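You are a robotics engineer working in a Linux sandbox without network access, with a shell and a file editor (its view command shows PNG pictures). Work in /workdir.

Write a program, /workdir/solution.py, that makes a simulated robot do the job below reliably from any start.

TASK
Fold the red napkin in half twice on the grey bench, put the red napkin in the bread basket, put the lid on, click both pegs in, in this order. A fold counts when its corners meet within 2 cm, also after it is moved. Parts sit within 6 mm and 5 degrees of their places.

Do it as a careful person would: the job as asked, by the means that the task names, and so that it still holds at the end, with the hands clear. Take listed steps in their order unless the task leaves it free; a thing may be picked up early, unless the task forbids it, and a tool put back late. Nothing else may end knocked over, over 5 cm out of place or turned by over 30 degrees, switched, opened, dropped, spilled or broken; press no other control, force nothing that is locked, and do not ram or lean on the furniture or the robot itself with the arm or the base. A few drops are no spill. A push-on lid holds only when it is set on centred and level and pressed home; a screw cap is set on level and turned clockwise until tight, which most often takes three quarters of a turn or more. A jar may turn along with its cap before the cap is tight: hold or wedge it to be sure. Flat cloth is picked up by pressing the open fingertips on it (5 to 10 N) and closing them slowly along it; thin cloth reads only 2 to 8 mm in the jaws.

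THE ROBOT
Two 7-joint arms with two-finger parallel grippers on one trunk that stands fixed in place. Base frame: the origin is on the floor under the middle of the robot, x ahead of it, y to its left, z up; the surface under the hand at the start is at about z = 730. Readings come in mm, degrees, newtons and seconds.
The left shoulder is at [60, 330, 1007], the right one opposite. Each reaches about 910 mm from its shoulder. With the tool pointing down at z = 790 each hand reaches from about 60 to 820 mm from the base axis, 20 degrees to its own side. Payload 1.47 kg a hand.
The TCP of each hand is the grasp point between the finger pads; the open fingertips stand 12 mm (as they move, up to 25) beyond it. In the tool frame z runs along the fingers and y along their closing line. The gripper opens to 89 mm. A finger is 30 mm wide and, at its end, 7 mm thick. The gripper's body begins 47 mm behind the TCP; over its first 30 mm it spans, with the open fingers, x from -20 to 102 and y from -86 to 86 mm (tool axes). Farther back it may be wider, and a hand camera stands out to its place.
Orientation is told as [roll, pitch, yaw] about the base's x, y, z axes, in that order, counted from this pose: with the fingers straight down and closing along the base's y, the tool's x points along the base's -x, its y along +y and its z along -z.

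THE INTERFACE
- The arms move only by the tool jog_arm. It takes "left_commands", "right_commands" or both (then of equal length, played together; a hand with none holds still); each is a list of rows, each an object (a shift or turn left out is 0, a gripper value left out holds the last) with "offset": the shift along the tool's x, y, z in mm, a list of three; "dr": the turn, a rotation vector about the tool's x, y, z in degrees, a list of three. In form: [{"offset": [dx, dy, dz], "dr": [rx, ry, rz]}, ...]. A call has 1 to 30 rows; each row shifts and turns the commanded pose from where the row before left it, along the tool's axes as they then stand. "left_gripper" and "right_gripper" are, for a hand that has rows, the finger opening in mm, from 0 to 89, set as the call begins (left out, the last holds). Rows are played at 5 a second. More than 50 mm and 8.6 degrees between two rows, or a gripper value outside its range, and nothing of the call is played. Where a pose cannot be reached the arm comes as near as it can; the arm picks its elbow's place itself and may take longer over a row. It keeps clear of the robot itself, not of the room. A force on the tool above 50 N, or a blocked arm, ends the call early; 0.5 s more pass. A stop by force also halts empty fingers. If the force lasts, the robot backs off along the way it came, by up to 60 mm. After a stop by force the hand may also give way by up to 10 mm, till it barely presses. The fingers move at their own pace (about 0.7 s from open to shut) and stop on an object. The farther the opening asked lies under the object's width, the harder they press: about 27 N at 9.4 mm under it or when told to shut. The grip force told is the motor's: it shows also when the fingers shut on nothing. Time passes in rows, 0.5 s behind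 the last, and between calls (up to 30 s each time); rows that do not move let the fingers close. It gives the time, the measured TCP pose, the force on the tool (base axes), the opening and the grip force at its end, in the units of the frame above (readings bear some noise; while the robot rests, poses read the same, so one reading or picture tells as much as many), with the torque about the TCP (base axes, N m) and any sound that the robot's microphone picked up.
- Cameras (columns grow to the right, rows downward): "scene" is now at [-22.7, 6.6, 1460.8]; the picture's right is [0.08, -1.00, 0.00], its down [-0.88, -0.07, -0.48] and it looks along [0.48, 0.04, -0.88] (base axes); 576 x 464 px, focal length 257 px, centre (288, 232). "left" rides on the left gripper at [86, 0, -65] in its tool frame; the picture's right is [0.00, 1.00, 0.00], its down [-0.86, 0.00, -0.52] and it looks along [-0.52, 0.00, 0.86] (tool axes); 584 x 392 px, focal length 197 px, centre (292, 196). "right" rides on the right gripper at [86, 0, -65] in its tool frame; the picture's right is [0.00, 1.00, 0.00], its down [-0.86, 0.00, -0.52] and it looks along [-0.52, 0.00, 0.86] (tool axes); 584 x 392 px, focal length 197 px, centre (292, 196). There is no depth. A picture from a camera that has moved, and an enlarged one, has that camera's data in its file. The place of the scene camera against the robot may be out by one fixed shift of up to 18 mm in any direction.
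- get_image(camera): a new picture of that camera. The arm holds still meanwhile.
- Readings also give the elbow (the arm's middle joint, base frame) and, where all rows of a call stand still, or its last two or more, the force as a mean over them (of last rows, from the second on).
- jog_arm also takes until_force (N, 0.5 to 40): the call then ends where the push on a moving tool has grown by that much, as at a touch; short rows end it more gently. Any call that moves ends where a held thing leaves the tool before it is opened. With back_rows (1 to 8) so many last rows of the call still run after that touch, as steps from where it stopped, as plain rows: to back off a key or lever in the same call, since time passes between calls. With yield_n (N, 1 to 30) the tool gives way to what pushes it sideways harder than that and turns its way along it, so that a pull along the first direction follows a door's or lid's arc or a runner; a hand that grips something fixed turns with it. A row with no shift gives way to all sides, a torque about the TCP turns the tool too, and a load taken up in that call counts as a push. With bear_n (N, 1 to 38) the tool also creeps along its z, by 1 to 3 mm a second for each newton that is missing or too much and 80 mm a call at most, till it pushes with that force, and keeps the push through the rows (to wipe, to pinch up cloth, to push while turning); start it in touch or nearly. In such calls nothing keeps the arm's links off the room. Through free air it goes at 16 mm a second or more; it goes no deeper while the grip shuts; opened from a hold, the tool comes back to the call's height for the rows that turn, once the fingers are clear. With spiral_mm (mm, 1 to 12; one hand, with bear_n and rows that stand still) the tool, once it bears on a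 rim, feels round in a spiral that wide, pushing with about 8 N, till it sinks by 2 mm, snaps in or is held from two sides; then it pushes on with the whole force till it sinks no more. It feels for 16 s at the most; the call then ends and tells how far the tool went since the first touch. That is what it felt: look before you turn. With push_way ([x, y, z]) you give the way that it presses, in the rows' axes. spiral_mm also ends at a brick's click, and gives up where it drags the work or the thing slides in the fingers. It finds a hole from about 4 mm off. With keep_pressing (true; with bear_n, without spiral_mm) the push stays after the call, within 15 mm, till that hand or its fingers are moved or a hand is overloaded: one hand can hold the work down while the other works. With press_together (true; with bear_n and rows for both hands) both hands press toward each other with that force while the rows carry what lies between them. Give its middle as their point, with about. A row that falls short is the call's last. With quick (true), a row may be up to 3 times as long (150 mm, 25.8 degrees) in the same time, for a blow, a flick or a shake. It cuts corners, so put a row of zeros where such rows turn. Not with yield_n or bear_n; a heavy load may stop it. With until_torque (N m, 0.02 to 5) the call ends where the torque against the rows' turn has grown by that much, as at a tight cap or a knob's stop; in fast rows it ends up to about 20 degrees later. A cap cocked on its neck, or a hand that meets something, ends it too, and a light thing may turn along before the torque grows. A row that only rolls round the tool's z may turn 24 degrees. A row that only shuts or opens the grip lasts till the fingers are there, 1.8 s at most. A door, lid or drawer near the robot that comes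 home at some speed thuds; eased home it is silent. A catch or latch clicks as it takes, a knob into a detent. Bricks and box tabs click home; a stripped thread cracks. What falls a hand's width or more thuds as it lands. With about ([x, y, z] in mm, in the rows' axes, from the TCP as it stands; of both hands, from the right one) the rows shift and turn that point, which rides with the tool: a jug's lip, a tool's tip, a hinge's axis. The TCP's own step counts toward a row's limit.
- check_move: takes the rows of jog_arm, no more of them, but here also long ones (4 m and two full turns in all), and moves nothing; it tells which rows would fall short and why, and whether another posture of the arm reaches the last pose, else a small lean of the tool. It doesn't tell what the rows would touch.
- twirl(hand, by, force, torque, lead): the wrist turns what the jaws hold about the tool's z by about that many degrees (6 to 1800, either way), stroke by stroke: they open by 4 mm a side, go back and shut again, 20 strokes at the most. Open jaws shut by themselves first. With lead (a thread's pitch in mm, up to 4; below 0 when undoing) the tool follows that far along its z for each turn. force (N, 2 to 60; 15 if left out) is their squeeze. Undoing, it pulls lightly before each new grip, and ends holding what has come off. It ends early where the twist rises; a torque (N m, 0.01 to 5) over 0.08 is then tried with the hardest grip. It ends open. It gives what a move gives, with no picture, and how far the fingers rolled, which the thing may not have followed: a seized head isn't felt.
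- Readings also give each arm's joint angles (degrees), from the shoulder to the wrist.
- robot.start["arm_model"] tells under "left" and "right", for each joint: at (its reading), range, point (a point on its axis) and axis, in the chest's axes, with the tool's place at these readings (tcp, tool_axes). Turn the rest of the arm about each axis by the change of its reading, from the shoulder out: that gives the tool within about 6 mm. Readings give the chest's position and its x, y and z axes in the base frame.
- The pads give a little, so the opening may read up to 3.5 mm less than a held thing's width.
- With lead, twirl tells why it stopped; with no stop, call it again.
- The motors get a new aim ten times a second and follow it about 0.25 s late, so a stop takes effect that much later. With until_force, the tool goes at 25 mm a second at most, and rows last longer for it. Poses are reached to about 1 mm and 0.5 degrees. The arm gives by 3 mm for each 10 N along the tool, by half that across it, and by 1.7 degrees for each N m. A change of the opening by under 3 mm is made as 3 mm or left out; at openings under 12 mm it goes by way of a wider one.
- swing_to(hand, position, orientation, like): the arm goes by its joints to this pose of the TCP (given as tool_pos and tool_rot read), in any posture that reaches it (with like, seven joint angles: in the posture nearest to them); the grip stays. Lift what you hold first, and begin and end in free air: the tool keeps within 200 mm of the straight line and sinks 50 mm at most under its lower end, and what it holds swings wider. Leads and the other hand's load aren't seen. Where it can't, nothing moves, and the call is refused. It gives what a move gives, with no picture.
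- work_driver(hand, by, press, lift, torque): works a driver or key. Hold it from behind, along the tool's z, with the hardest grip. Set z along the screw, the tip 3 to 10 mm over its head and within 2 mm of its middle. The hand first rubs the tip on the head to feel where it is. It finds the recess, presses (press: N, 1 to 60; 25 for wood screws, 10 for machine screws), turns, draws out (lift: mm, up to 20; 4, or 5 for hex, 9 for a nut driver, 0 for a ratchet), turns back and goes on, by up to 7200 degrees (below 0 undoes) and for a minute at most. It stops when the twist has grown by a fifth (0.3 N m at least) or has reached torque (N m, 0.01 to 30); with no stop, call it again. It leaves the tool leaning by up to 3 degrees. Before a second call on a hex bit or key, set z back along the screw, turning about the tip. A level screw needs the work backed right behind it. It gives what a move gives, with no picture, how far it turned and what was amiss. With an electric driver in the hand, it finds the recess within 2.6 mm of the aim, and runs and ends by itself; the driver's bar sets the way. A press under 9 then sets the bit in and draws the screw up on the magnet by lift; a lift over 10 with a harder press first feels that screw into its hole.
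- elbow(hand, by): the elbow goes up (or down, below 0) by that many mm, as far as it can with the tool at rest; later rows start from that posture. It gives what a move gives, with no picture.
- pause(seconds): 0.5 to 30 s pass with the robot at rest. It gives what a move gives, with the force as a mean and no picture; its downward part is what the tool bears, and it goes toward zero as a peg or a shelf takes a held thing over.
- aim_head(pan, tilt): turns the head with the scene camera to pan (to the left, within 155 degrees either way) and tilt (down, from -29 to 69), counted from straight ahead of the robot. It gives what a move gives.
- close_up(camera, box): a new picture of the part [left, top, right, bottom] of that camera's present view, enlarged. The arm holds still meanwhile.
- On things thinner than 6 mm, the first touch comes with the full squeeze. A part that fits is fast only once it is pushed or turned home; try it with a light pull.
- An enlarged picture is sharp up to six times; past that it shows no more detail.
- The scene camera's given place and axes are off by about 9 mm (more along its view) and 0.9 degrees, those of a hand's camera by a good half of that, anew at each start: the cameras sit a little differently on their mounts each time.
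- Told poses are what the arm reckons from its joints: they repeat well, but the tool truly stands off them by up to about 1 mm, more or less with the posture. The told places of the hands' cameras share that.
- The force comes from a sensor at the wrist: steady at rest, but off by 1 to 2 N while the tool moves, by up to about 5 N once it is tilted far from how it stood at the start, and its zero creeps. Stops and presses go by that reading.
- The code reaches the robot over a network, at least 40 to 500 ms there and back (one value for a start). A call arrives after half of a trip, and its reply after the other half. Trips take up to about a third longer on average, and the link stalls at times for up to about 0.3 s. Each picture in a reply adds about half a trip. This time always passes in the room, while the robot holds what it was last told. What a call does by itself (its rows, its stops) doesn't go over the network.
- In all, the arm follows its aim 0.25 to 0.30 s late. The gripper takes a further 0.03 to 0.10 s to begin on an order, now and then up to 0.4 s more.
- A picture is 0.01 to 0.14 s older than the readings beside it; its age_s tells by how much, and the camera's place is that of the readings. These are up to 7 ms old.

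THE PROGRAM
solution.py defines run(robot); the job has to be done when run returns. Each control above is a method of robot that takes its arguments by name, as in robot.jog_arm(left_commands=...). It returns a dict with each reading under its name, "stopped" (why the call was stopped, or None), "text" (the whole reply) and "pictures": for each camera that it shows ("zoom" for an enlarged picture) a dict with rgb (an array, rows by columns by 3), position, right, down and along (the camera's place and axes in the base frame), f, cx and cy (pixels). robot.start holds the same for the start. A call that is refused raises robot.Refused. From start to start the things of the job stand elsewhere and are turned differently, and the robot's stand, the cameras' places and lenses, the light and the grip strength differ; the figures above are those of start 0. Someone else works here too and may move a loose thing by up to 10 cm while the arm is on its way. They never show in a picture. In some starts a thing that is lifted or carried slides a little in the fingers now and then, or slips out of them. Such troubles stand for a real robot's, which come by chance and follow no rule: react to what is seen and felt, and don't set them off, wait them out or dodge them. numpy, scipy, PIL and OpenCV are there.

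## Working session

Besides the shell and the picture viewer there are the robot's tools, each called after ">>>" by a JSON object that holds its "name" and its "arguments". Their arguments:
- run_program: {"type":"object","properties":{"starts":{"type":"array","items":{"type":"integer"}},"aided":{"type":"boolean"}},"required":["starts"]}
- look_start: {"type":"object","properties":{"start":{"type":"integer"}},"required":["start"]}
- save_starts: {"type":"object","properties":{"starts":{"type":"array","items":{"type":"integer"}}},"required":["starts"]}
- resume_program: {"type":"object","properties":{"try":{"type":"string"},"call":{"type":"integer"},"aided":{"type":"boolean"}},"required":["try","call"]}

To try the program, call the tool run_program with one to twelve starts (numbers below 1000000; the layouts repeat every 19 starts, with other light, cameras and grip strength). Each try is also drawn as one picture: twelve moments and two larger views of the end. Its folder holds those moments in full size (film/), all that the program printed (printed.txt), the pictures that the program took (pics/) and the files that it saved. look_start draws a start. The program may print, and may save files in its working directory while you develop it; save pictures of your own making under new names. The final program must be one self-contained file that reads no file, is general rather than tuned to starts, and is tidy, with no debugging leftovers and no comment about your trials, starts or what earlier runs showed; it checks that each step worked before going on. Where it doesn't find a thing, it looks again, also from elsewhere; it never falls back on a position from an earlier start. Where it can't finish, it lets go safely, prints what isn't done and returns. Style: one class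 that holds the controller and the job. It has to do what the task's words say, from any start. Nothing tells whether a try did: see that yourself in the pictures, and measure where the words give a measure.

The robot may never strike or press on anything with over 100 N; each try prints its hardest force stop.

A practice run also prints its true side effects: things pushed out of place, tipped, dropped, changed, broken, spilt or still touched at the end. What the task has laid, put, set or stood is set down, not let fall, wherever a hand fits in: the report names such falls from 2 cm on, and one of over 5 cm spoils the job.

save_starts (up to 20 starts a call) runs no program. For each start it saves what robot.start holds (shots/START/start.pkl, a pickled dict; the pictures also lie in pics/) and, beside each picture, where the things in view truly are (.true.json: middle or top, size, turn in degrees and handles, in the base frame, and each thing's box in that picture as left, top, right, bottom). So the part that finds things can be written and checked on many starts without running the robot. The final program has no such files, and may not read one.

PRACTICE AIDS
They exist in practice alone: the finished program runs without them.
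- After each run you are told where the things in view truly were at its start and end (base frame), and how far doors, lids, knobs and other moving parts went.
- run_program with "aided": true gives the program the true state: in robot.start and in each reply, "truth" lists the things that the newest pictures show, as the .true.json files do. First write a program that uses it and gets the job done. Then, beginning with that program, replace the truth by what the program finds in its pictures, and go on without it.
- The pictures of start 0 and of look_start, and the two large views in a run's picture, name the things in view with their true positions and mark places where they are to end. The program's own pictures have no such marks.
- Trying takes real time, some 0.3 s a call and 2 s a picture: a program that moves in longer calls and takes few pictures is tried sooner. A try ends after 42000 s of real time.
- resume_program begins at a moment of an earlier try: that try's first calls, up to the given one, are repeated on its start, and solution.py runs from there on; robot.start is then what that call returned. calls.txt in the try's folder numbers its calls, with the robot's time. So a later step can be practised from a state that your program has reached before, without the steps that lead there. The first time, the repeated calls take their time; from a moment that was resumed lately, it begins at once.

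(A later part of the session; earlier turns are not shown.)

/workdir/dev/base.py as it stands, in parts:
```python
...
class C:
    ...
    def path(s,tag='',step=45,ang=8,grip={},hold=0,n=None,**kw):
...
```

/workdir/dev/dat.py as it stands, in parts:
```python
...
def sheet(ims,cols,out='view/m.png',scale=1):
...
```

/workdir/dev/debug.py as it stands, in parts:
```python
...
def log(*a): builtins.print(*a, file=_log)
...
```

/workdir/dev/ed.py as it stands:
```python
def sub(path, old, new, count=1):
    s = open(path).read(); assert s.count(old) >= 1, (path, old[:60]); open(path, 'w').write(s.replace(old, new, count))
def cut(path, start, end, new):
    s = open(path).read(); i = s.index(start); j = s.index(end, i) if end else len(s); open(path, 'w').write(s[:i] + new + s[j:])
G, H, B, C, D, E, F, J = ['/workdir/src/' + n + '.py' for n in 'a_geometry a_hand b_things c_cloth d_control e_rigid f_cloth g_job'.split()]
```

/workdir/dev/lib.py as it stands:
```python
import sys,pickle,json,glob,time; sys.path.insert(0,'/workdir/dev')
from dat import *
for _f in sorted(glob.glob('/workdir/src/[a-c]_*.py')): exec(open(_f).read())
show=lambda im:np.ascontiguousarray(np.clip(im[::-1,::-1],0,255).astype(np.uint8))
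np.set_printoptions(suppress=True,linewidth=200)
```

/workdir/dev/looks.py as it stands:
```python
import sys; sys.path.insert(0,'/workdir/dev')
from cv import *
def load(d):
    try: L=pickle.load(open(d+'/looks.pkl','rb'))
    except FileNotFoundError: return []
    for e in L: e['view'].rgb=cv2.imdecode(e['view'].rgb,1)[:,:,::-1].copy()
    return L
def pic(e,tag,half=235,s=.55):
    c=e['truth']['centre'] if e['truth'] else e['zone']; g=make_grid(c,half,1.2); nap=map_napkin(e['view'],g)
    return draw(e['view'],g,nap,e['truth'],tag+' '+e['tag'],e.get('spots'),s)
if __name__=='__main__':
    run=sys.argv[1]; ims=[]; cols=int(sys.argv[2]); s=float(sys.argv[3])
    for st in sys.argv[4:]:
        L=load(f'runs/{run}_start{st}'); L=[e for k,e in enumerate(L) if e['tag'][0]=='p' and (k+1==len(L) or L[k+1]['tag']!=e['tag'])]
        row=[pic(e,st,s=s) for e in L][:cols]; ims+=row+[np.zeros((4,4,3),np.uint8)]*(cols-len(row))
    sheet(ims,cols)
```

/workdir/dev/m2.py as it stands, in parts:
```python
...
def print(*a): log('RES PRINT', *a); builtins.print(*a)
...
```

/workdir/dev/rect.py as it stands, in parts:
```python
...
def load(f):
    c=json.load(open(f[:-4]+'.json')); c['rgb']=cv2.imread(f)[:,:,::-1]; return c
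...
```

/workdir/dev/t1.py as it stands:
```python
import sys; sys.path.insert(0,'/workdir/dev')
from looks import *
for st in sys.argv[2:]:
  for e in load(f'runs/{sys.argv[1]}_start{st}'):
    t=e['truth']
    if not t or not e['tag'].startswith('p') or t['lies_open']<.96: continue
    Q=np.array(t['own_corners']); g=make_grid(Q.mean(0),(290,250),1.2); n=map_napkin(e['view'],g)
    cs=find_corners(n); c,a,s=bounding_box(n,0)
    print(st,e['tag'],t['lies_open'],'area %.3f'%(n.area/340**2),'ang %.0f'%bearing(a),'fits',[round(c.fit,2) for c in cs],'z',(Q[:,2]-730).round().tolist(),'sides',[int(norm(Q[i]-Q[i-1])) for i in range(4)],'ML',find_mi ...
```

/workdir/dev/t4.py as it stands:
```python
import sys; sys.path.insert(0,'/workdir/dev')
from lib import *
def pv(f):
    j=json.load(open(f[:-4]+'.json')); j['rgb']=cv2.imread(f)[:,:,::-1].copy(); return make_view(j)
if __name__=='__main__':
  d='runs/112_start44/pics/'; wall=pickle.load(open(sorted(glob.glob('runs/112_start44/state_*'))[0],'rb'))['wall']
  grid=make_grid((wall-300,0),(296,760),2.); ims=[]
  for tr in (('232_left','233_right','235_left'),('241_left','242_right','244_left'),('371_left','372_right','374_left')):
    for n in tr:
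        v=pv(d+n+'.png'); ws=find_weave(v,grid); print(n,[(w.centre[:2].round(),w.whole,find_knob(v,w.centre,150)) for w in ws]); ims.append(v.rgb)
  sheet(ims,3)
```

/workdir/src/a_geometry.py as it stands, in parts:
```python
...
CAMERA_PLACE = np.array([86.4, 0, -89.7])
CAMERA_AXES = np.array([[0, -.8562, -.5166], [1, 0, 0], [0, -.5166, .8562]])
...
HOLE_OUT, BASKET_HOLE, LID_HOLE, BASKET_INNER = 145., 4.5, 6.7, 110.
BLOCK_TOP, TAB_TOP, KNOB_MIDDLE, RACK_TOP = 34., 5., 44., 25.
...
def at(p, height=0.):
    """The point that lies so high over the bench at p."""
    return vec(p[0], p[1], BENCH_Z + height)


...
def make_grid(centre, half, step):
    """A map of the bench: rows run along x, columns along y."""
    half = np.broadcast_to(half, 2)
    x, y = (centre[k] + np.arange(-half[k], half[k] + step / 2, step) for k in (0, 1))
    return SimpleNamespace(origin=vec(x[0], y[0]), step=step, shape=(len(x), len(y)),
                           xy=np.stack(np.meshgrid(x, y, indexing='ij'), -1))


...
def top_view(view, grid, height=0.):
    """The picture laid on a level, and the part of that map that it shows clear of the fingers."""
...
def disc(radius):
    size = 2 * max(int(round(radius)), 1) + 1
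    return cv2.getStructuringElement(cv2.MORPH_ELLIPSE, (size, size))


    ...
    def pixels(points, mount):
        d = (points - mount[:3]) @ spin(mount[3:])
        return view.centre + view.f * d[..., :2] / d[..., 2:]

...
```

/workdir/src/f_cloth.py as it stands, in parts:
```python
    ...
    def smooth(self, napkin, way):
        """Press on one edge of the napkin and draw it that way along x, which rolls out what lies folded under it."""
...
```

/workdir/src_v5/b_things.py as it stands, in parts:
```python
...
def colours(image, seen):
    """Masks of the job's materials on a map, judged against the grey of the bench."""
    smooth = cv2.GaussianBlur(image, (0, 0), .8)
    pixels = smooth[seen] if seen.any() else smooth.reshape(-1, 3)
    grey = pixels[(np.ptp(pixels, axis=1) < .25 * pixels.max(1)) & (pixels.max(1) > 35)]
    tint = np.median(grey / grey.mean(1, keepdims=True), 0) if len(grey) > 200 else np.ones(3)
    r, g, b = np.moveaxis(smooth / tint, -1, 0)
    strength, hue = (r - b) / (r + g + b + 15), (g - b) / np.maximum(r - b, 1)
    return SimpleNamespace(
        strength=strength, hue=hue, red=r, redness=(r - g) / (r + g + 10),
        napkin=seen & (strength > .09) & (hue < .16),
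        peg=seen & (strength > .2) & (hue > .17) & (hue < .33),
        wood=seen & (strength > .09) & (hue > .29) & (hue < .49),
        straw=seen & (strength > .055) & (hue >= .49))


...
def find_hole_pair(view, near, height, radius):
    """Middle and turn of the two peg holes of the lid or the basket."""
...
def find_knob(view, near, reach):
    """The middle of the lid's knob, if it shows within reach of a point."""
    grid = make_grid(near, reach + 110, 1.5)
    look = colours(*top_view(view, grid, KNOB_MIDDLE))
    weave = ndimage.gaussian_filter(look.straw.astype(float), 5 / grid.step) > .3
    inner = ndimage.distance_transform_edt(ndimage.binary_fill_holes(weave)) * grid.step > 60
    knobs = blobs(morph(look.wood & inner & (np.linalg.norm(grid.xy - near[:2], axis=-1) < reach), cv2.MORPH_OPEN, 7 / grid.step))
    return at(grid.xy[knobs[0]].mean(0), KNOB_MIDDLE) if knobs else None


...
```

View /workdir/view/m.png

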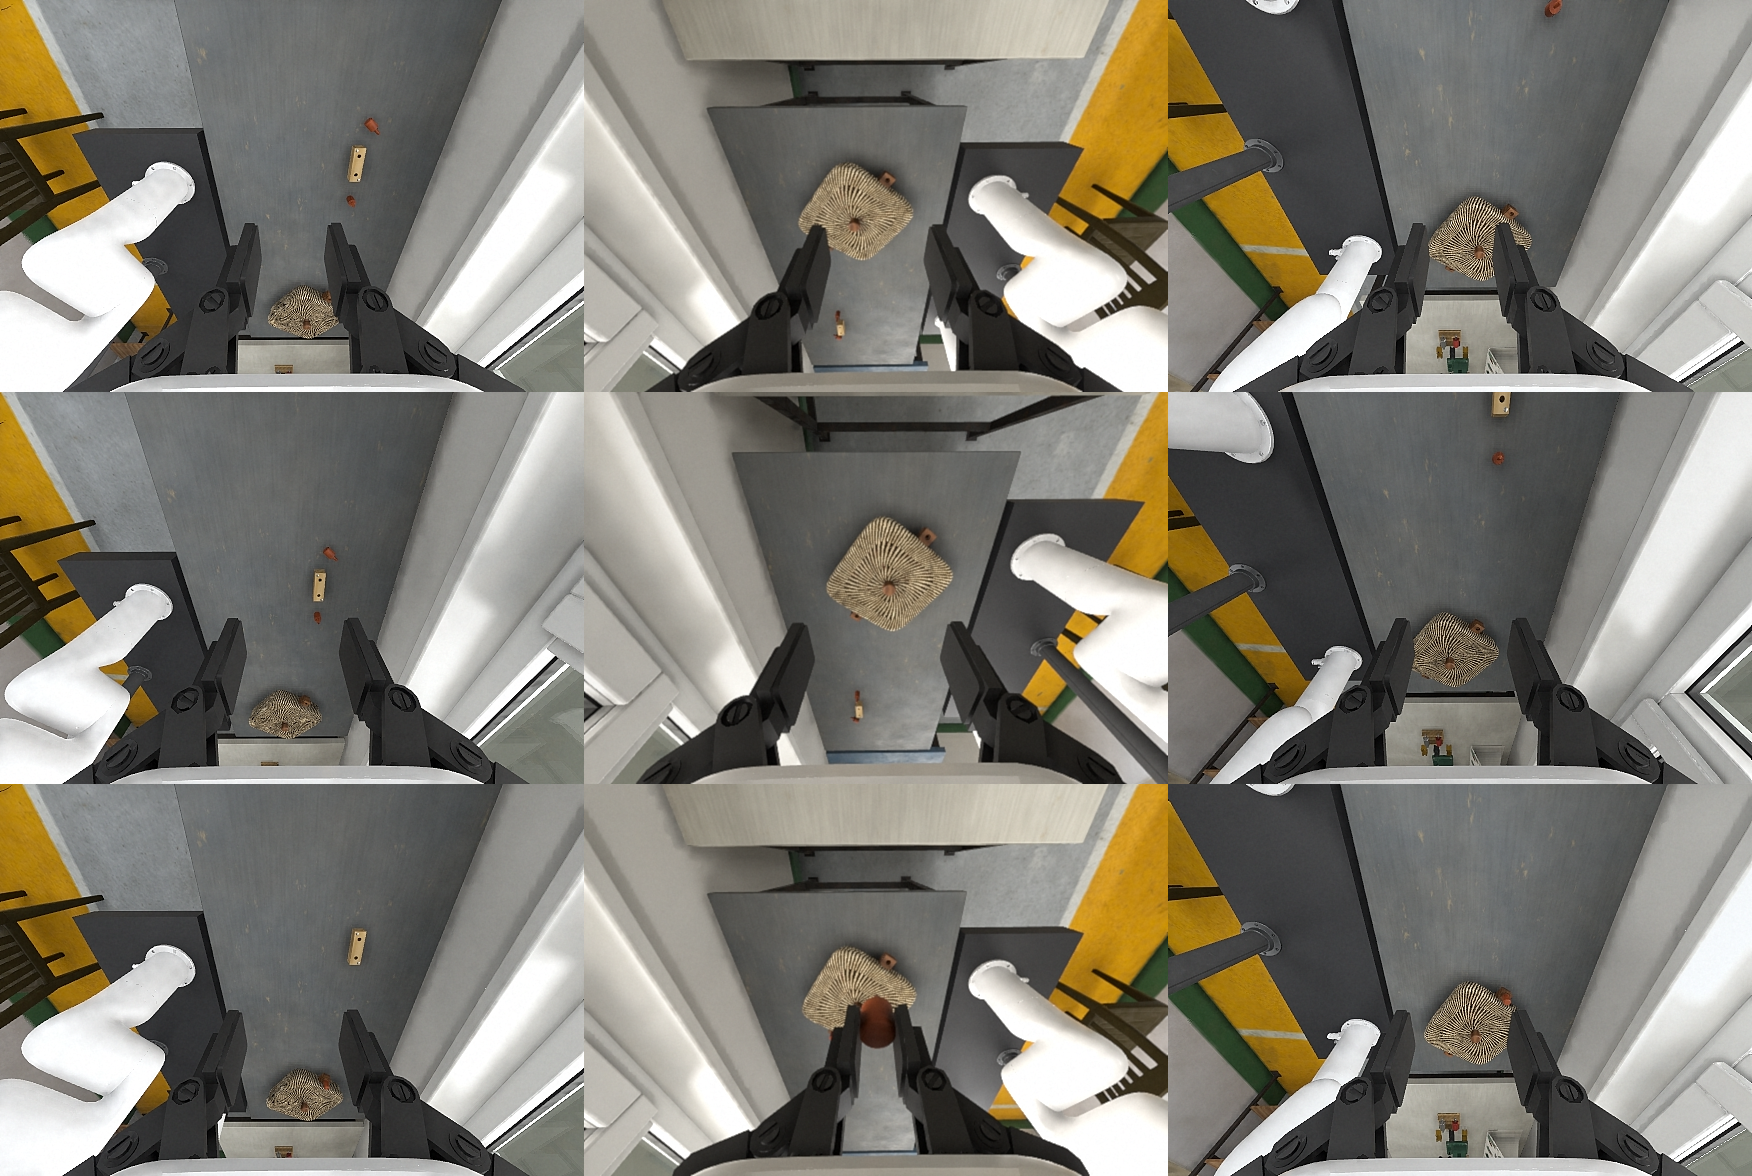

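```bash
cd /workdir; cp -r src src_v6; python3 - <<'EOF'
import sys; sys.path.insert(0,'/workdir/dev')
from ed import *
sub(B,"""    look = colours(*top_view(view, grid, KNOB_MIDDLE))
    weave = ndimage.gaussian_filter(look.straw.astype(float), 5 / grid.step) > .3
""","""    image, seen = top_view(view, grid, KNOB_MIDDLE)
    look = colours(image, seen)
    weave = ndimage.gaussian_filter((look.straw | ~seen).astype(float), 5 / grid.step) > .3
""")
EOF
cat > dev/t5.py <<'EOF'
import sys,re; sys.path.insert(0,'/workdir/dev')
from t4 import *
for d in sorted(glob.glob('runs/112_*')+glob.glob('runs/089_*')):
    lines=[l for l in open(d+'/log.txt') if l.startswith('#') and (' get_ ' in l or ' clos ' in l)]
    pics=sorted(f for f in glob.glob(d+'/pics/*.png') if '000_' not in f)
    if len(lines)!=len(pics): print(d,len(lines),len(pics)); continue
    n=0
    for l,f in zip(lines,pics):
        if 'carry_lid/picture' in l and n<3:
            n+=1; v=pv(f); a=v.axes; z=a@np.linalg.inv(CAMERA_AXES); tip=v.place-z@CAMERA_PLACE; c=at(tip)
            k=find_knob(v,c,40); p=find_hole_pair(v,c,TAB_TOP,LID_HOLE)
            print(d[5:],'knob',None if k is None else (k-c)[:2].round(1),'pair',p and (p.centre-c)[:2].round(1))
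EOF
python3 dev/t5.py; python3 - <<'EOF'
import json,glob
for f in sorted(glob.glob('/workdir/shots/*/*scene*.true.json')+glob.glob('/workdir/shots/*/pics/*scene*.true.json'))[:22]:
    T=json.load(open(f)); T=T if isinstance(T,list) else T.get('things',T)
    print(f.split('/')[3],[(t['name'][:9],[round(x) for x in t.get('centre',t.get('top',[]))[:2]]) for t in T if 'basket' in t['name'] or 'lid' in t['name']])
EOF
```

```text
089_start21 knob None pair [-4.5  2.1]
089_start23 knob [-4.2  2.7] pair None
089_start23 knob [-3.9  2.4] pair [-5.6  2. ]
089_start24 knob [ 1.9 -2.3] pair None
089_start24 knob [-1.4  3.4] pair None
089_start24 knob [-1.1  3.1] pair None
089_start26 knob [-0.1  2.2] pair None
089_start26 knob [-1.1  2.2] pair None
089_start26 knob [-0.8  1.5] pair [0.4 1.5]
089_start29 knob [-1.7  2.4] pair None
089_start29 knob [ 1.6 -3.2] pair [ 0.8 -2.8]
089_start30 knob [ 1.8 -3. ] pair None
089_start30 knob [ 1.9 -4.3] pair None
089_start30 knob [ 1.1 -2.9] pair None
112_start40 knob None pair None
112_start42 knob None pair None
112_start42 knob None pair None
112_start42 knob None pair None
112_start44 knob [-1.5  1.3] pair [-0.5  1.9]
112_start44 knob [0.2 0.5] pair [0.8 1.3]
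112_start44 knob [-0.3  0.3] pair [1.2 1.2]
112_start45 knob [0.9 3.7] pair [0.4 4.7]
112_start45 knob [2.4 2.5] pair [2.9 2. ]
112_start45 knob [1.  2.7] pair [2.1 1.9]
112_start49 knob [ 4.1 -0.2] pair None
112_start49 knob [ 2.3 -0.4] pair None
112_start49 knob [-0.5  4.8] pair [0.6 5.7]
112_start50 knob [-7. -3.] pair None
112_start50 knob [ 0.6 -0.9] pair None
0 [('bread bas', [450, -345]), ('bread bas', [450, -345]), ('woven bas', [383, 411]), ('red lid p', [394, 187]), ('red lid p', [235, 171])]
1 [('bread bas', [464, -425]), ('bread bas', [464, -425]), ('woven bas', [439, 481]), ('red lid p', [617, 142]), ('red lid p', [373, 201])]
10 [('bread bas', [584, -372]), ('bread bas', [584, -372]), ('woven bas', [422, 401]), ('red lid p', [373, 209]), ('red lid p', [665, 147])]
11 [('bread bas', [631, -361]), ('bread bas', [631, -361]), ('woven bas', [511, 324]), ('red lid p', [732, 328]), ('red lid p', [820, 224])]
12 [('bread bas', [549, -293]), ('bread bas', [549, -293]), ('woven bas', [550, 480]), ('red lid p', [314, 85]), ('red lid p', [293, 251])]
13 [('bread bas', [407, -263]), ('bread bas', [407, -263]), ('woven bas', [395, 505]), ('red lid p', [395, 155]), ('red lid p', [582, 99])]
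14 [('bread bas', [364, -414]), ('bread bas', [364, -414]), ('woven bas', [349, 252]), ('red lid p', [543, -142]), ('red lid p', [614, 323])]
15 [('bread bas', [623, -369]), ('bread bas', [623, -369]), ('woven bas', [492, 342]), ('red lid p', [666, 81]), ('red lid p', [772, 119])]
16 [('bread bas', [500, -342]), ('bread bas', [500, -342]), ('woven bas', [472, 366]), ('red lid p', [775, 201]), ('red lid p', [703, -77])]
17 [('bread bas', [362, -408]), ('bread bas', [362, -408]), ('woven bas', [366, 447]), ('red lid p', [592, 142]), ('red lid p', [273, 206])]
18 [('bread bas', [506, -443]), ('bread bas', [506, -443]), ('woven bas', [447, 371]), ('red lid p', [590, 162]), ('red lid p', [780, 7])]
19 [('bread bas', [450, -345]), ('bread bas', [450, -345]), ('woven bas', [383, 411]), ('red lid p', [394, 187]), ('red lid p', [235, 171])]
2 [('bread bas', [602, -346]), ('bread bas', [602, -346]), ('woven bas', [458, 342]), ('red lid p', [607, 93]), ('red lid p', [692, 43])]
3 [('bread bas', [458, -444]), ('bread bas', [458, -444]), ('woven bas', [377, 337]), ('red lid p', [705, 162]), ('red lid p', [691, 292])]
4 [('bread bas', [597, -228]), ('bread bas', [597, -228]), ('woven bas', [470, 400]), ('red lid p', [524, 177]), ('red lid p', [602, 145])]
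5 [('bread bas', [653, -404]), ('bread bas', [653, -404]), ('woven bas', [503, 380]), ('red lid p', [751, 239]), ('red lid p', [724, 111])]
6 [('bread bas', [446, -278]), ('bread bas', [446, -278]), ('woven bas', [339, 449]), ('red lid p', [582, 475]), ('red lid p', [682, 176])]
7 [('bread bas', [569, -302]), ('bread bas', [569, -302]), ('woven bas', [417, 485]), ('red lid p', [606, 457]), ('red lid p', [790, 425])]
8 [('bread bas', [651, -429]), ('bread bas', [651, -429]), ('woven bas', [683, 369]), ('red lid p', [723, 25]), ('red lid p', [647, 99])]
9 [('bread bas', [379, -209]), ('bread bas', [379, -209]), ('woven bas', [397, 599]), ('red lid p', [365, 351]), ('red lid p', [260, 217])]
```

```bash
cd /workdir; cat > dev/t6.py <<'EOF'
import sys,re; sys.path.insert(0,'/workdir/dev')
from t4 import *
ims=[]
for d in 'runs/089_start21 runs/112_start40 runs/112_start42 runs/112_start50'.split():
    lines=[l for l in open(d+'/log.txt') if l.startswith('#') and (' get_ ' in l or ' clos ' in l)]
    pics=sorted(f for f in glob.glob(d+'/pics/*.png') if '000_' not in f)
    l,f=[(l,f) for l,f in zip(lines,pics) if 'carry_lid/picture' in l][0]
    v=pv(f); z=v.axes@np.linalg.inv(CAMERA_AXES); c=at(v.place-z@CAMERA_PLACE); g=make_grid(c,150,1.5); im,seen=top_view(v,g,44); k=colours(im,seen)
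    m=np.dstack([k.wood,k.straw,k.peg])*255; ims+=[v.rgb,np.hstack([show(im),show(m)])]; print(np.round(k.hue[95:106:2,95:106:2],2),np.round(k.strength[95:106:2,95:106:2],2))
sheet(ims,4,scale=.8)
EOF
python3 dev/t6.py
```

```text
[[0.39 0.4  0.38 0.36 0.34 0.32]
 [0.4  0.39 0.35 0.33 0.32 0.33]
 [0.4  0.38 0.33 0.32 0.32 0.36]
 [0.38 0.36 0.32 0.31 0.33 0.37]
 [0.38 0.33 0.29 0.28 0.31 0.37]
 [0.38 0.36 0.34 0.32 0.36 0.4 ]] [[0.2  0.2  0.2  0.19 0.18 0.17]
 [0.2  0.2  0.19 0.18 0.17 0.17]
 [0.2  0.19 0.18 0.17 0.16 0.17]
 [0.18 0.18 0.16 0.16 0.16 0.17]
 [0.18 0.15 0.13 0.13 0.13 0.17]
 [0.19 0.2  0.17 0.16 0.19 0.23]]
[[0.41 0.42 0.39 0.33 0.3  0.3 ]
 [0.4  0.39 0.35 0.32 0.29 0.31]
 [0.41 0.38 0.32 0.3  0.29 0.35]
 [0.39 0.35 0.29 0.27 0.28 0.35]
 [0.39 0.29 0.12 0.11 0.24 0.35]
 [0.4  0.37 0.32 0.34 0.37 0.4 ]] [[0.17 0.17 0.16 0.15 0.14 0.12]
 [0.17 0.17 0.16 0.14 0.13 0.12]
 [0.17 0.16 0.15 0.13 0.12 0.12]
 [0.16 0.15 0.13 0.12 0.11 0.12]
 [0.16 0.11 0.07 0.06 0.08 0.13]
 [0.14 0.17 0.15 0.14 0.17 0.19]]
[[0.29 0.28 0.25 0.22 0.31 0.96]
 [0.36 0.33 0.31 0.27 0.27 0.38]
 [0.36 0.37 0.35 0.31 0.29 0.3 ]
 [0.31 0.36 0.38 0.34 0.3  0.28]
 [0.28 0.34 0.37 0.36 0.33 0.28]
 [0.28 0.32 0.35 0.37 0.35 0.31]] [[0.11 0.11 0.09 0.07 0.04 0.01]
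 [0.13 0.13 0.12 0.11 0.08 0.05]
 [0.13 0.13 0.13 0.13 0.11 0.08]
 [0.12 0.13 0.13 0.13 0.12 0.1 ]
 [0.12 0.13 0.13 0.13 0.13 0.11]
 [0.12 0.13 0.13 0.13 0.12 0.11]]
[[0.35 0.36 0.38 0.38 0.39 0.39]
 [0.36 0.36 0.36 0.37 0.39 0.4 ]
 [0.37 0.36 0.35 0.36 0.38 0.38]
 [0.37 0.36 0.36 0.36 0.38 0.4 ]
 [0.37 0.37 0.38 0.37 0.37 0.38]
 [0.4  0.39 0.38 0.39 0.4  0.43]] [[0.18 0.19 0.21 0.21 0.21 0.2 ]
 [0.19 0.19 0.2  0.21 0.21 0.2 ]
 [0.21 0.2  0.2  0.2  0.21 0.2 ]
 [0.21 0.21 0.2  0.2  0.21 0.21]
 [0.19 0.2  0.21 0.21 0.21 0.21]
 [0.22 0.2  0.19 0.19 0.21 0.17]]
```

View /workdir/view/m.png

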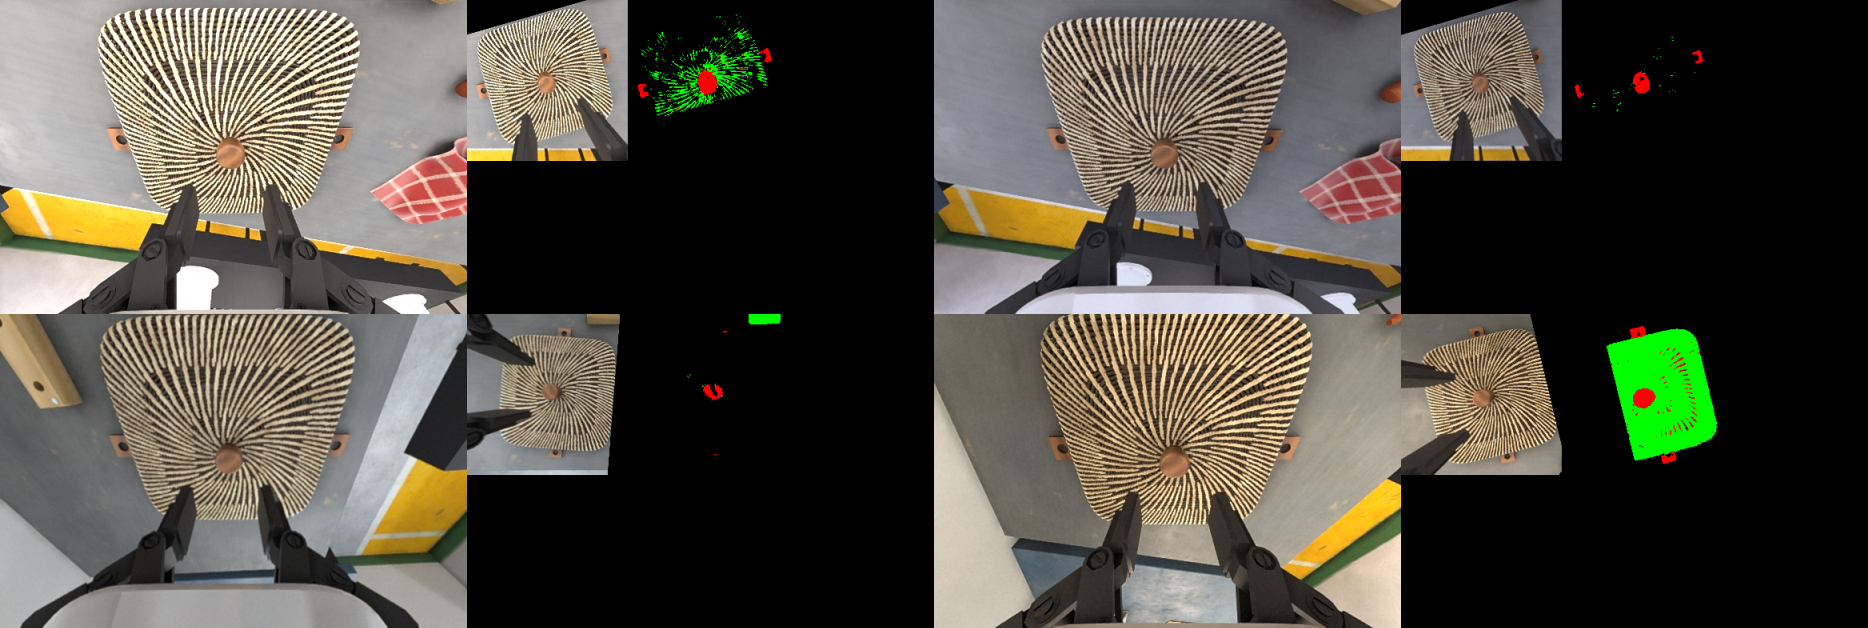

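```bash
cd /workdir; python3 dev/t1.py 112 39 40 41 47 > /tmp/before.txt; python3 - <<'EOF'
import sys; sys.path.insert(0,'/workdir/dev')
from ed import *
sub(B,"""    pixels = smooth[seen] if seen.any() else smooth.reshape(-1, 3)
    grey = pixels[(np.ptp(pixels, axis=1) < .25 * pixels.max(1)) & (pixels.max(1) > 35)]
""","""    light = smooth.max(2)
    plain = cv2.morphologyEx(light, cv2.MORPH_GRADIENT, disc(4)) < .2 * light
    grey = smooth[seen & plain & (smooth.min(2) > .75 * light) & (light > 35)]
""")
EOF
python3 dev/t1.py 112 39 40 41 47 > /tmp/after.txt; diff /tmp/before.txt /tmp/after.txt | head -20; python3 dev/t5.py
```

```text
4,5c4,5
< 39 p3s 1.0 area 1.021 ang 2 fits [0.99, 0.97, 0.97] z [1.0, 14.0, 10.0, 6.0] sides [343, 308, 331, 341] ML False
< 39 p4 0.97 area 1.003 ang -1 fits [0.98, 0.87] z [1.0, 16.0, 11.0, 6.0] sides [330, 300, 328, 330] ML False
---
> 39 p3s 1.0 area 1.021 ang 2 fits [0.98, 0.97, 0.97] z [1.0, 14.0, 10.0, 6.0] sides [343, 308, 331, 341] ML False
> 39 p4 0.97 area 1.003 ang -1 fits [0.98, 0.88] z [1.0, 16.0, 11.0, 6.0] sides [330, 300, 328, 330] ML False
11c11
< 39 p7 0.97 area 1.010 ang 0 fits [0.96, 0.81] z [1.0, 17.0, 1.0, 5.0] sides [334, 306, 329, 328] ML False
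---
> 39 p7 0.97 area 1.010 ang 0 fits [0.97, 0.81] z [1.0, 17.0, 1.0, 5.0] sides [334, 306, 329, 328] ML False
14c14
< 39 p8s 0.99 area 1.022 ang 1 fits [0.96, 0.93, 0.86] z [1.0, 15.0, 1.0, 11.0] sides [329, 300, 331, 338] ML False
---
> 39 p8s 0.99 area 1.023 ang 1 fits [0.96, 0.93, 0.85] z [1.0, 15.0, 1.0, 11.0] sides [329, 300, 331, 338] ML False
18c18
< 39 p10s 0.99 area 1.024 ang 2 fits [0.97, 0.93, 0.77] z [1.0, 16.0, 1.0, 11.0] sides [327, 301, 332, 336] ML False
---
> 39 p10s 0.99 area 1.024 ang 2 fits [0.97, 0.93, 0.76] z [1.0, 16.0, 1.0, 11.0] sides [327, 301, 332, 336] ML False
25c25
< 39 p14s 0.99 area 1.023 ang 2 fits [0.96, 0.95, 0.83] z [1.0, 16.0, 1.0, 11.0] sides [329, 302, 334, 334] ML False
089_start21 knob [-4.6  1.7] pair [-4.5  2.1]
089_start23 knob [-4.5  3.2] pair [-4.8  2.3]
089_start23 knob [-4.3  2.9] pair [-4.8  2.1]
089_start24 knob [ 1.9 -2.3] pair None
089_start24 knob [-1.4  3.4] pair None
089_start24 knob [-1.1  3.1] pair None
089_start26 knob [-0.1  2.1] pair None
089_start26 knob [-1.   2.3] pair None
089_start26 knob [-1.   1.5] pair [0.4 1.5]
089_start29 knob [-1.7  2.4] pair None
089_start29 knob [ 1.6 -3.2] pair [ 0.8 -2.8]
089_start30 knob [ 1.8 -3. ] pair None
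089_start30 knob [ 1.9 -4.3] pair None
089_start30 knob [ 1.1 -2.9] pair None
112_start40 knob [-5.4  2. ] pair None
112_start42 knob [ 4.2 -7.6] pair None
112_start42 knob [ 5.4 -7.9] pair None
112_start42 knob [ 5.4 -7.6] pair None
112_start44 knob [-1.5  1.3] pair [-0.5  1.9]
112_start44 knob [0.1 0.7] pair [0.8 1.3]
112_start44 knob [-0.2  0.5] pair [1.2 1.2]
112_start45 knob [0.8 3.8] pair [0.4 4.7]
112_start45 knob [2.4 2.7] pair [2.9 2. ]
112_start45 knob [1.  2.7] pair [2.1 1.9]
112_start49 knob [ 4.  -0.2] pair None
112_start49 knob [ 2.3 -0.3] pair None
112_start49 knob [-0.4  4.8] pair [0.6 5.7]
112_start50 knob [-6.9 -3. ] pair None
112_start50 knob [ 0.6 -0.9] pair None
```

```bash
cd /workdir; wc -l src/*.py; cat src/a_geometry.py src/a_hand.py
```

```text
  219 src/a_geometry.py
   79 src/a_hand.py
  137 src/b_things.py
  203 src/c_cloth.py
  331 src/d_control.py
  262 src/e_rigid.py
  396 src/f_cloth.py
  131 src/g_job.py
 1758 total
"""Fold the napkin twice, lay it in the bread basket, put the lid on and click both pegs in."""
from types import SimpleNamespace

import cv2
import numpy as np
from scipy import ndimage, spatial
from scipy.optimize import least_squares
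from scipy.spatial.transform import Rotation

# The robot (mm). Hand poses are those of the tip of the closed fingers.
HANDS = ('left', 'right')
SIDE = {'left': 1, 'right': -1}
SHOULDER = {'left': np.array([60., 330, 1007]), 'right': np.array([60., -330, 1007])}
TIP = 25.
ARM_REACH, ARM_SPAN, WRIST_BACK, WRIST_ASIDE = 634., 405., 272., 76.
TOOL_DOWN = np.diag([-1., 1, -1])
CAMERA_PLACE = np.array([86.4, 0, -89.7])
CAMERA_AXES = np.array([[0, -.8562, -.5166], [1, 0, 0], [0, -.5166, .8562]])
CAMERA_TILT = 31.1
PAD_HALF, PAD_SHORT = 15., 13.
BEND = .45
FREE_ROWS = 0.15
UP = np.array([0., 0, 1])

# The bench and the things on it (mm).
BENCH_Z, BENCH_DEPTH, BENCH_HALF = 730., 600., 640.
SILL_OUT, SILL_LOW = 32., 905.
HOLE_OUT, BASKET_HOLE, LID_HOLE, BASKET_INNER = 145., 4.5, 6.7, 110.
BLOCK_TOP, TAB_TOP, KNOB_MIDDLE, RACK_TOP = 34., 5., 44., 25.
PEG_RADIUS, PEG_LENGTH, PEG_TOP = 10.5, 46., 66.5
KNOB_GRIP, PIN_GRIP, HEAD_GRIP = 34., 19., 14.
NAPKIN, CHECK, STRIPE = 340., 34., 6.
FIRST_FOLD, RIDGE, DRAW, SCOOP, STACK = 60., 47., 50., 44., 2.3


# ---------------------------------------------------------------- geometry

def vec(*parts):
    return np.array(parts, float)


def norm(v):
    return float(np.linalg.norm(v))


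def unit(v):
    return np.asarray(v, float) / max(norm(v), 1e-9)


def at(p, height=0.):
    """The point that lies so high over the bench at p."""
    return vec(p[0], p[1], BENCH_Z + height)


def heading(degrees):
    return vec(np.cos(np.radians(degrees)), np.sin(np.radians(degrees)), 0)


def bearing(v):
    return float(np.degrees(np.arctan2(v[1], v[0])))


def across(v):
    return vec(-v[1], v[0], 0)


def wrap(degrees, period=360.):
    return (degrees + period / 2) % period - period / 2


def spin(degrees):
    """The matrix of a rotation vector given in degrees."""
    return Rotation.from_rotvec(np.radians(degrees)).as_matrix()


def tool_axes(yaw, lean=(0, 0, 0)):
    """Tool axes for a yaw and a lean; the lean is the way, in degrees, that the fingers point."""
    return spin(-across(lean)) @ spin(UP * yaw) @ TOOL_DOWN


def yaw_and_lean(axes):
    z = axes[:, 2]
    lean = unit(vec(z[0], z[1], 0)) * np.degrees(np.arccos(np.clip(-z[2], -1, 1)))
    return bearing(-(spin(across(lean)) @ axes)[:, 0]), lean


def tip_rise(opening):
    """How far the fingertips draw back as the jaws open."""
    return 55 * (1 - np.sqrt(1 - (max(opening / 2 - 8.5, 0) / 55) ** 2))


# ---------------------------------------------------------------- pictures

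def make_view(picture, mount=None):
    """A picture with its camera, corrected by the mount error (shift and turn, camera axes)."""
    axes = np.column_stack([picture[k] for k in ('right', 'down', 'along')]).astype(float)
    place = np.array(picture['position'], float)
    if mount is not None:
        place, axes = place + axes @ mount[:3], axes @ spin(mount[3:])
    return SimpleNamespace(rgb=np.asarray(picture['rgb']), place=place, axes=axes, f=picture['f'],
                           centre=vec(picture['cx'], picture['cy']))


def project(view, points):
    d = (np.asarray(points, float) - view.place) @ view.axes
    return view.centre + view.f * d[..., :2] / np.maximum(d[..., 2:], 1e-6)


def lift_to(view, point, height):
    """Where the sight line through a point meets the level so high over the bench."""
    ray = np.asarray(point, float) - view.place
    return view.place + ray * (BENCH_Z + height - view.place[2]) / ray[..., 2:]


def meeting_point(views, points):
    """Where the sight lines of some views, each through its point, come nearest to each other."""
    rays = [unit(point - view.place) for view, point in zip(views, points)]
    planes = [np.eye(3) - np.outer(ray, ray) for ray in rays]
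    return np.linalg.solve(sum(planes), sum(plane @ view.place for plane, view in zip(planes, views)))


def make_grid(centre, half, step):
    """A map of the bench: rows run along x, columns along y."""
    half = np.broadcast_to(half, 2)
    x, y = (centre[k] + np.arange(-half[k], half[k] + step / 2, step) for k in (0, 1))
    return SimpleNamespace(origin=vec(x[0], y[0]), step=step, shape=(len(x), len(y)),
                           xy=np.stack(np.meshgrid(x, y, indexing='ij'), -1))


def cells(grid, points):
    """Row and column of points on a map."""
    return (np.asarray(points, float)[..., :2] - grid.origin) / grid.step


def sample(grid, image, points, order=1):
    return ndimage.map_coordinates(image, np.moveaxis(cells(grid, points), -1, 0), order=order, mode='nearest')


def top_view(view, grid, height=0.):
    """The picture laid on a level, and the part of that map that it shows clear of the fingers."""
    z = np.broadcast_to(BENCH_Z + np.asarray(height, float), grid.shape)
    uv = project(view, np.dstack([grid.xy, z]))
    rows, columns = view.rgb.shape[:2]
    seen = ((uv[..., 0] > 1) & (uv[..., 0] < columns - 1) & (uv[..., 1] > 1)
            & (uv[..., 1] < min(rows - 1, view.centre[1] + FREE_ROWS * view.f)))
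    uv = np.clip(uv - .5, -9, 9999).astype(np.float32)
    return cv2.remap(view.rgb, uv[..., 0], uv[..., 1], cv2.INTER_LINEAR).astype(np.float32), seen


def disc(radius):
    size = 2 * max(int(round(radius)), 1) + 1
    return cv2.getStructuringElement(cv2.MORPH_ELLIPSE, (size, size))


def morph(mask, operation, radius):
    return cv2.morphologyEx(mask.astype(np.uint8), operation, disc(radius)) > 0


def blobs(mask):
    """The connected parts of a mask, largest first."""
    labels, count = ndimage.label(mask)
    sizes = np.bincount(labels.ravel())[1:]
    return [labels == k + 1 for k in np.argsort(-sizes)[:min(count, 25)]]


def pad_edges(opening):
    """The far edge and the end of each finger pad, with a point on the pad (camera axes)."""
    edges = []
    for y in (-opening / 2, opening / 2):
        middle = (0, y, -PAD_SHORT - 20)
        edges.append([(-PAD_HALF, y, -PAD_SHORT - 5), (-PAD_HALF, y, -PAD_SHORT - 36), middle])
        edges.append([(4 - PAD_HALF, y, -PAD_SHORT), (PAD_HALF - 4, y, -PAD_SHORT), middle])
    return (np.array(edges) - CAMERA_PLACE) @ CAMERA_AXES


def trace_edge(grey, start, end, inside):
    """Points of the straight outline of a dark pad that runs near the line from start to end."""
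    normal = across(unit(end - start))[:2]
    normal *= -np.sign(normal @ (inside - start))
    along, offsets = np.linspace(0, 1, 41), np.arange(-60, 60.1, .5)
    points = start + along[:, None, None] * (end - start) + offsets[None, :, None] * normal
    profile = ndimage.map_coordinates(grey, [points[..., 1] - .5, points[..., 0] - .5], order=1, mode='nearest')
    slope = np.gradient(profile, axis=1)
    plain = np.roll(ndimage.maximum_filter1d(abs(slope), 24, axis=1), 22, axis=1) < 1.5
    votes = np.clip(slope / (profile + 12), 0, .03) * plain
    best, track = -1, None
    for slant in range(-20, 21):
        shifts = np.round((along - .5) * slant).astype(int)
        score = ndimage.gaussian_filter(np.mean([np.roll(v, -s) for v, s in zip(votes, shifts)], 0), 1.)[16:-16]
        if score.max() > best:
            best, track = score.max(), 16 + score.argmax() + shifts
    found = []
    for row, guess in enumerate(track):
        k = guess - 4 + slope[row, guess - 4:guess + 5].argmax()
        before, peak, after = slope[row, k - 1:k + 2]
        if peak > max(.5, before, after):
            found.append(points[row, k] + normal * .25 * (before - after) / (before - 2 * peak + after))
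    return np.reshape(found, (-1, 2))


def fit_mount(view, opening):
    """The error of a hand camera's mount from the open fingers in its picture, and the fit's miss in pixels."""
    def pixels(points, mount):
        d = (points - mount[:3]) @ spin(mount[3:])
        return view.centre + view.f * d[..., :2] / d[..., 2:]

    def misses(mount):
        lines = pixels(edges, mount)
        parts = [(found - a) @ across(unit(b - a))[:2] for (a, b, _), found in zip(lines, traced)]
        return np.concatenate(parts + [mount[:3] * .07, mount[3:] * .7])

    edges = pad_edges(opening)
    grey = ndimage.gaussian_filter(view.rgb.mean(2), 1.)
    mount = np.zeros(6)
    for _ in range(3):
        traced = [trace_edge(grey, *line) for line in pixels(edges, mount)]
        traced = [found if len(found) >= 20 else found[:0] for found in traced]
        mount = least_squares(misses, mount, loss='soft_l1', f_scale=.3).x
    return mount, float(np.percentile(abs(misses(mount)[:-6]), 70)) if all(map(len, traced)) else np.inf


# ---------------------------------------------------------------- the hand's shape and reach

def make_pose(tip, yaw, lean=(0, 0, 0)):
    return SimpleNamespace(tip=vec(*tip), yaw=float(yaw), lean=vec(*lean), axes=tool_axes(yaw, lean))


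def shifted(pose, shift):
    return make_pose(pose.tip + shift, pose.yaw, pose.lean)


def between(a, b, share):
    return make_pose(a.tip + share * (b.tip - a.tip), a.yaw + share * (b.yaw - a.yaw), a.lean + share * (b.lean - a.lean))


def outward(hand, point):
    return unit(at(point) - at(SHOULDER[hand]))


def hand_for(point):
    return 'left' if point[1] > -70 else 'right'


def wrist_yaw(hand, point, yaw):
    """The same yaw, counted the way that the wrist can roll to it, and its distance from mid range."""
    middle = bearing(outward(hand, point)) + 180
    return middle + wrap(yaw - middle), abs(wrap(yaw - middle))


def overreach(hand, pose):
    """How far beyond the arm's reach a pose lies (below 0: within)."""
    z, arm = pose.axes[:, 2], pose.tip - SHOULDER[hand]
    return norm(arm - WRIST_BACK * z - WRIST_ASIDE * unit(arm - z * (arm @ z))) - ARM_REACH


def cramp(hand, pose):
    """By how much a pose lies too near to the shoulder (below 0: not)."""
    return -overreach(hand, pose) - ARM_SPAN


def lean_apart(gap):
    """By how many degrees two hands lean away from each other when their tips are so near."""
    return float(np.clip(.25 * (185 - gap), 0, 20))


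def fingertips(pose, opening):
    """The corners of both fingertips."""
    corners = [(x, side * y, -tip_rise(opening)) for x in (-PAD_HALF, PAD_HALF) for side in (-1, 1)
               for y in (opening / 2, opening / 2 + 7)]
    return pose.tip + np.array(corners) @ pose.axes.T


def skimming(pose, opening, gap):
    """The pose raised till its lowest fingertip is so far over the level of its tip."""
    return shifted(pose, UP * (gap + pose.tip[2] - fingertips(pose, opening)[:, 2].min()))


def hull(pose, opening):
    """Points on the outside of a hand; the first eight are the fingertips."""
    links = [(x, side * (52 + .39 * opening) * share, z) for x in (-12, 12) for side in (-1, 1)
             for z, share in ((-45, .66), (-70, 1))]
    palm = [(x, y, z) for x in (-24, 34) for y in (-50, 50) for z in range(-72, -180, -25)]
    camera = [(x, y, z) for x, z in ((85, -88), (111, -110), (98, -126)) for y in (-16, 16)]
    box = [(-56, y, z) for y in (-19, 19) for z in (-105, -126, -147)]
    wrist = [(*((56 if z == -190 else 40) * heading(a)[:2]), z) for a in range(0, 360, 45) for z in range(-190, -330, -22)]
    return np.vstack([fingertips(pose, opening), pose.tip + np.array(links + palm + camera + box + wrist) @ pose.axes.T])


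def box_distance(points, centre, yaw, half, rounding=0.):
    """The distance of points from a box that lies on the bench (below 0: inside)."""
    d = (np.asarray(points, float)[..., :2] - centre[:2]) @ np.column_stack([heading(yaw), heading(yaw + 90)])[:2]
    q = abs(d) - vec(*half) + rounding
    return np.linalg.norm(np.maximum(q, 0), axis=-1) + np.minimum(q.max(-1), 0) - rounding


def weave_distance(points, thing):
    return np.minimum(box_distance(points, thing.centre, thing.yaw, (thing.half, thing.half), 35),
                      box_distance(points, thing.centre, thing.yaw, (HOLE_OUT + 14, 17)))
```

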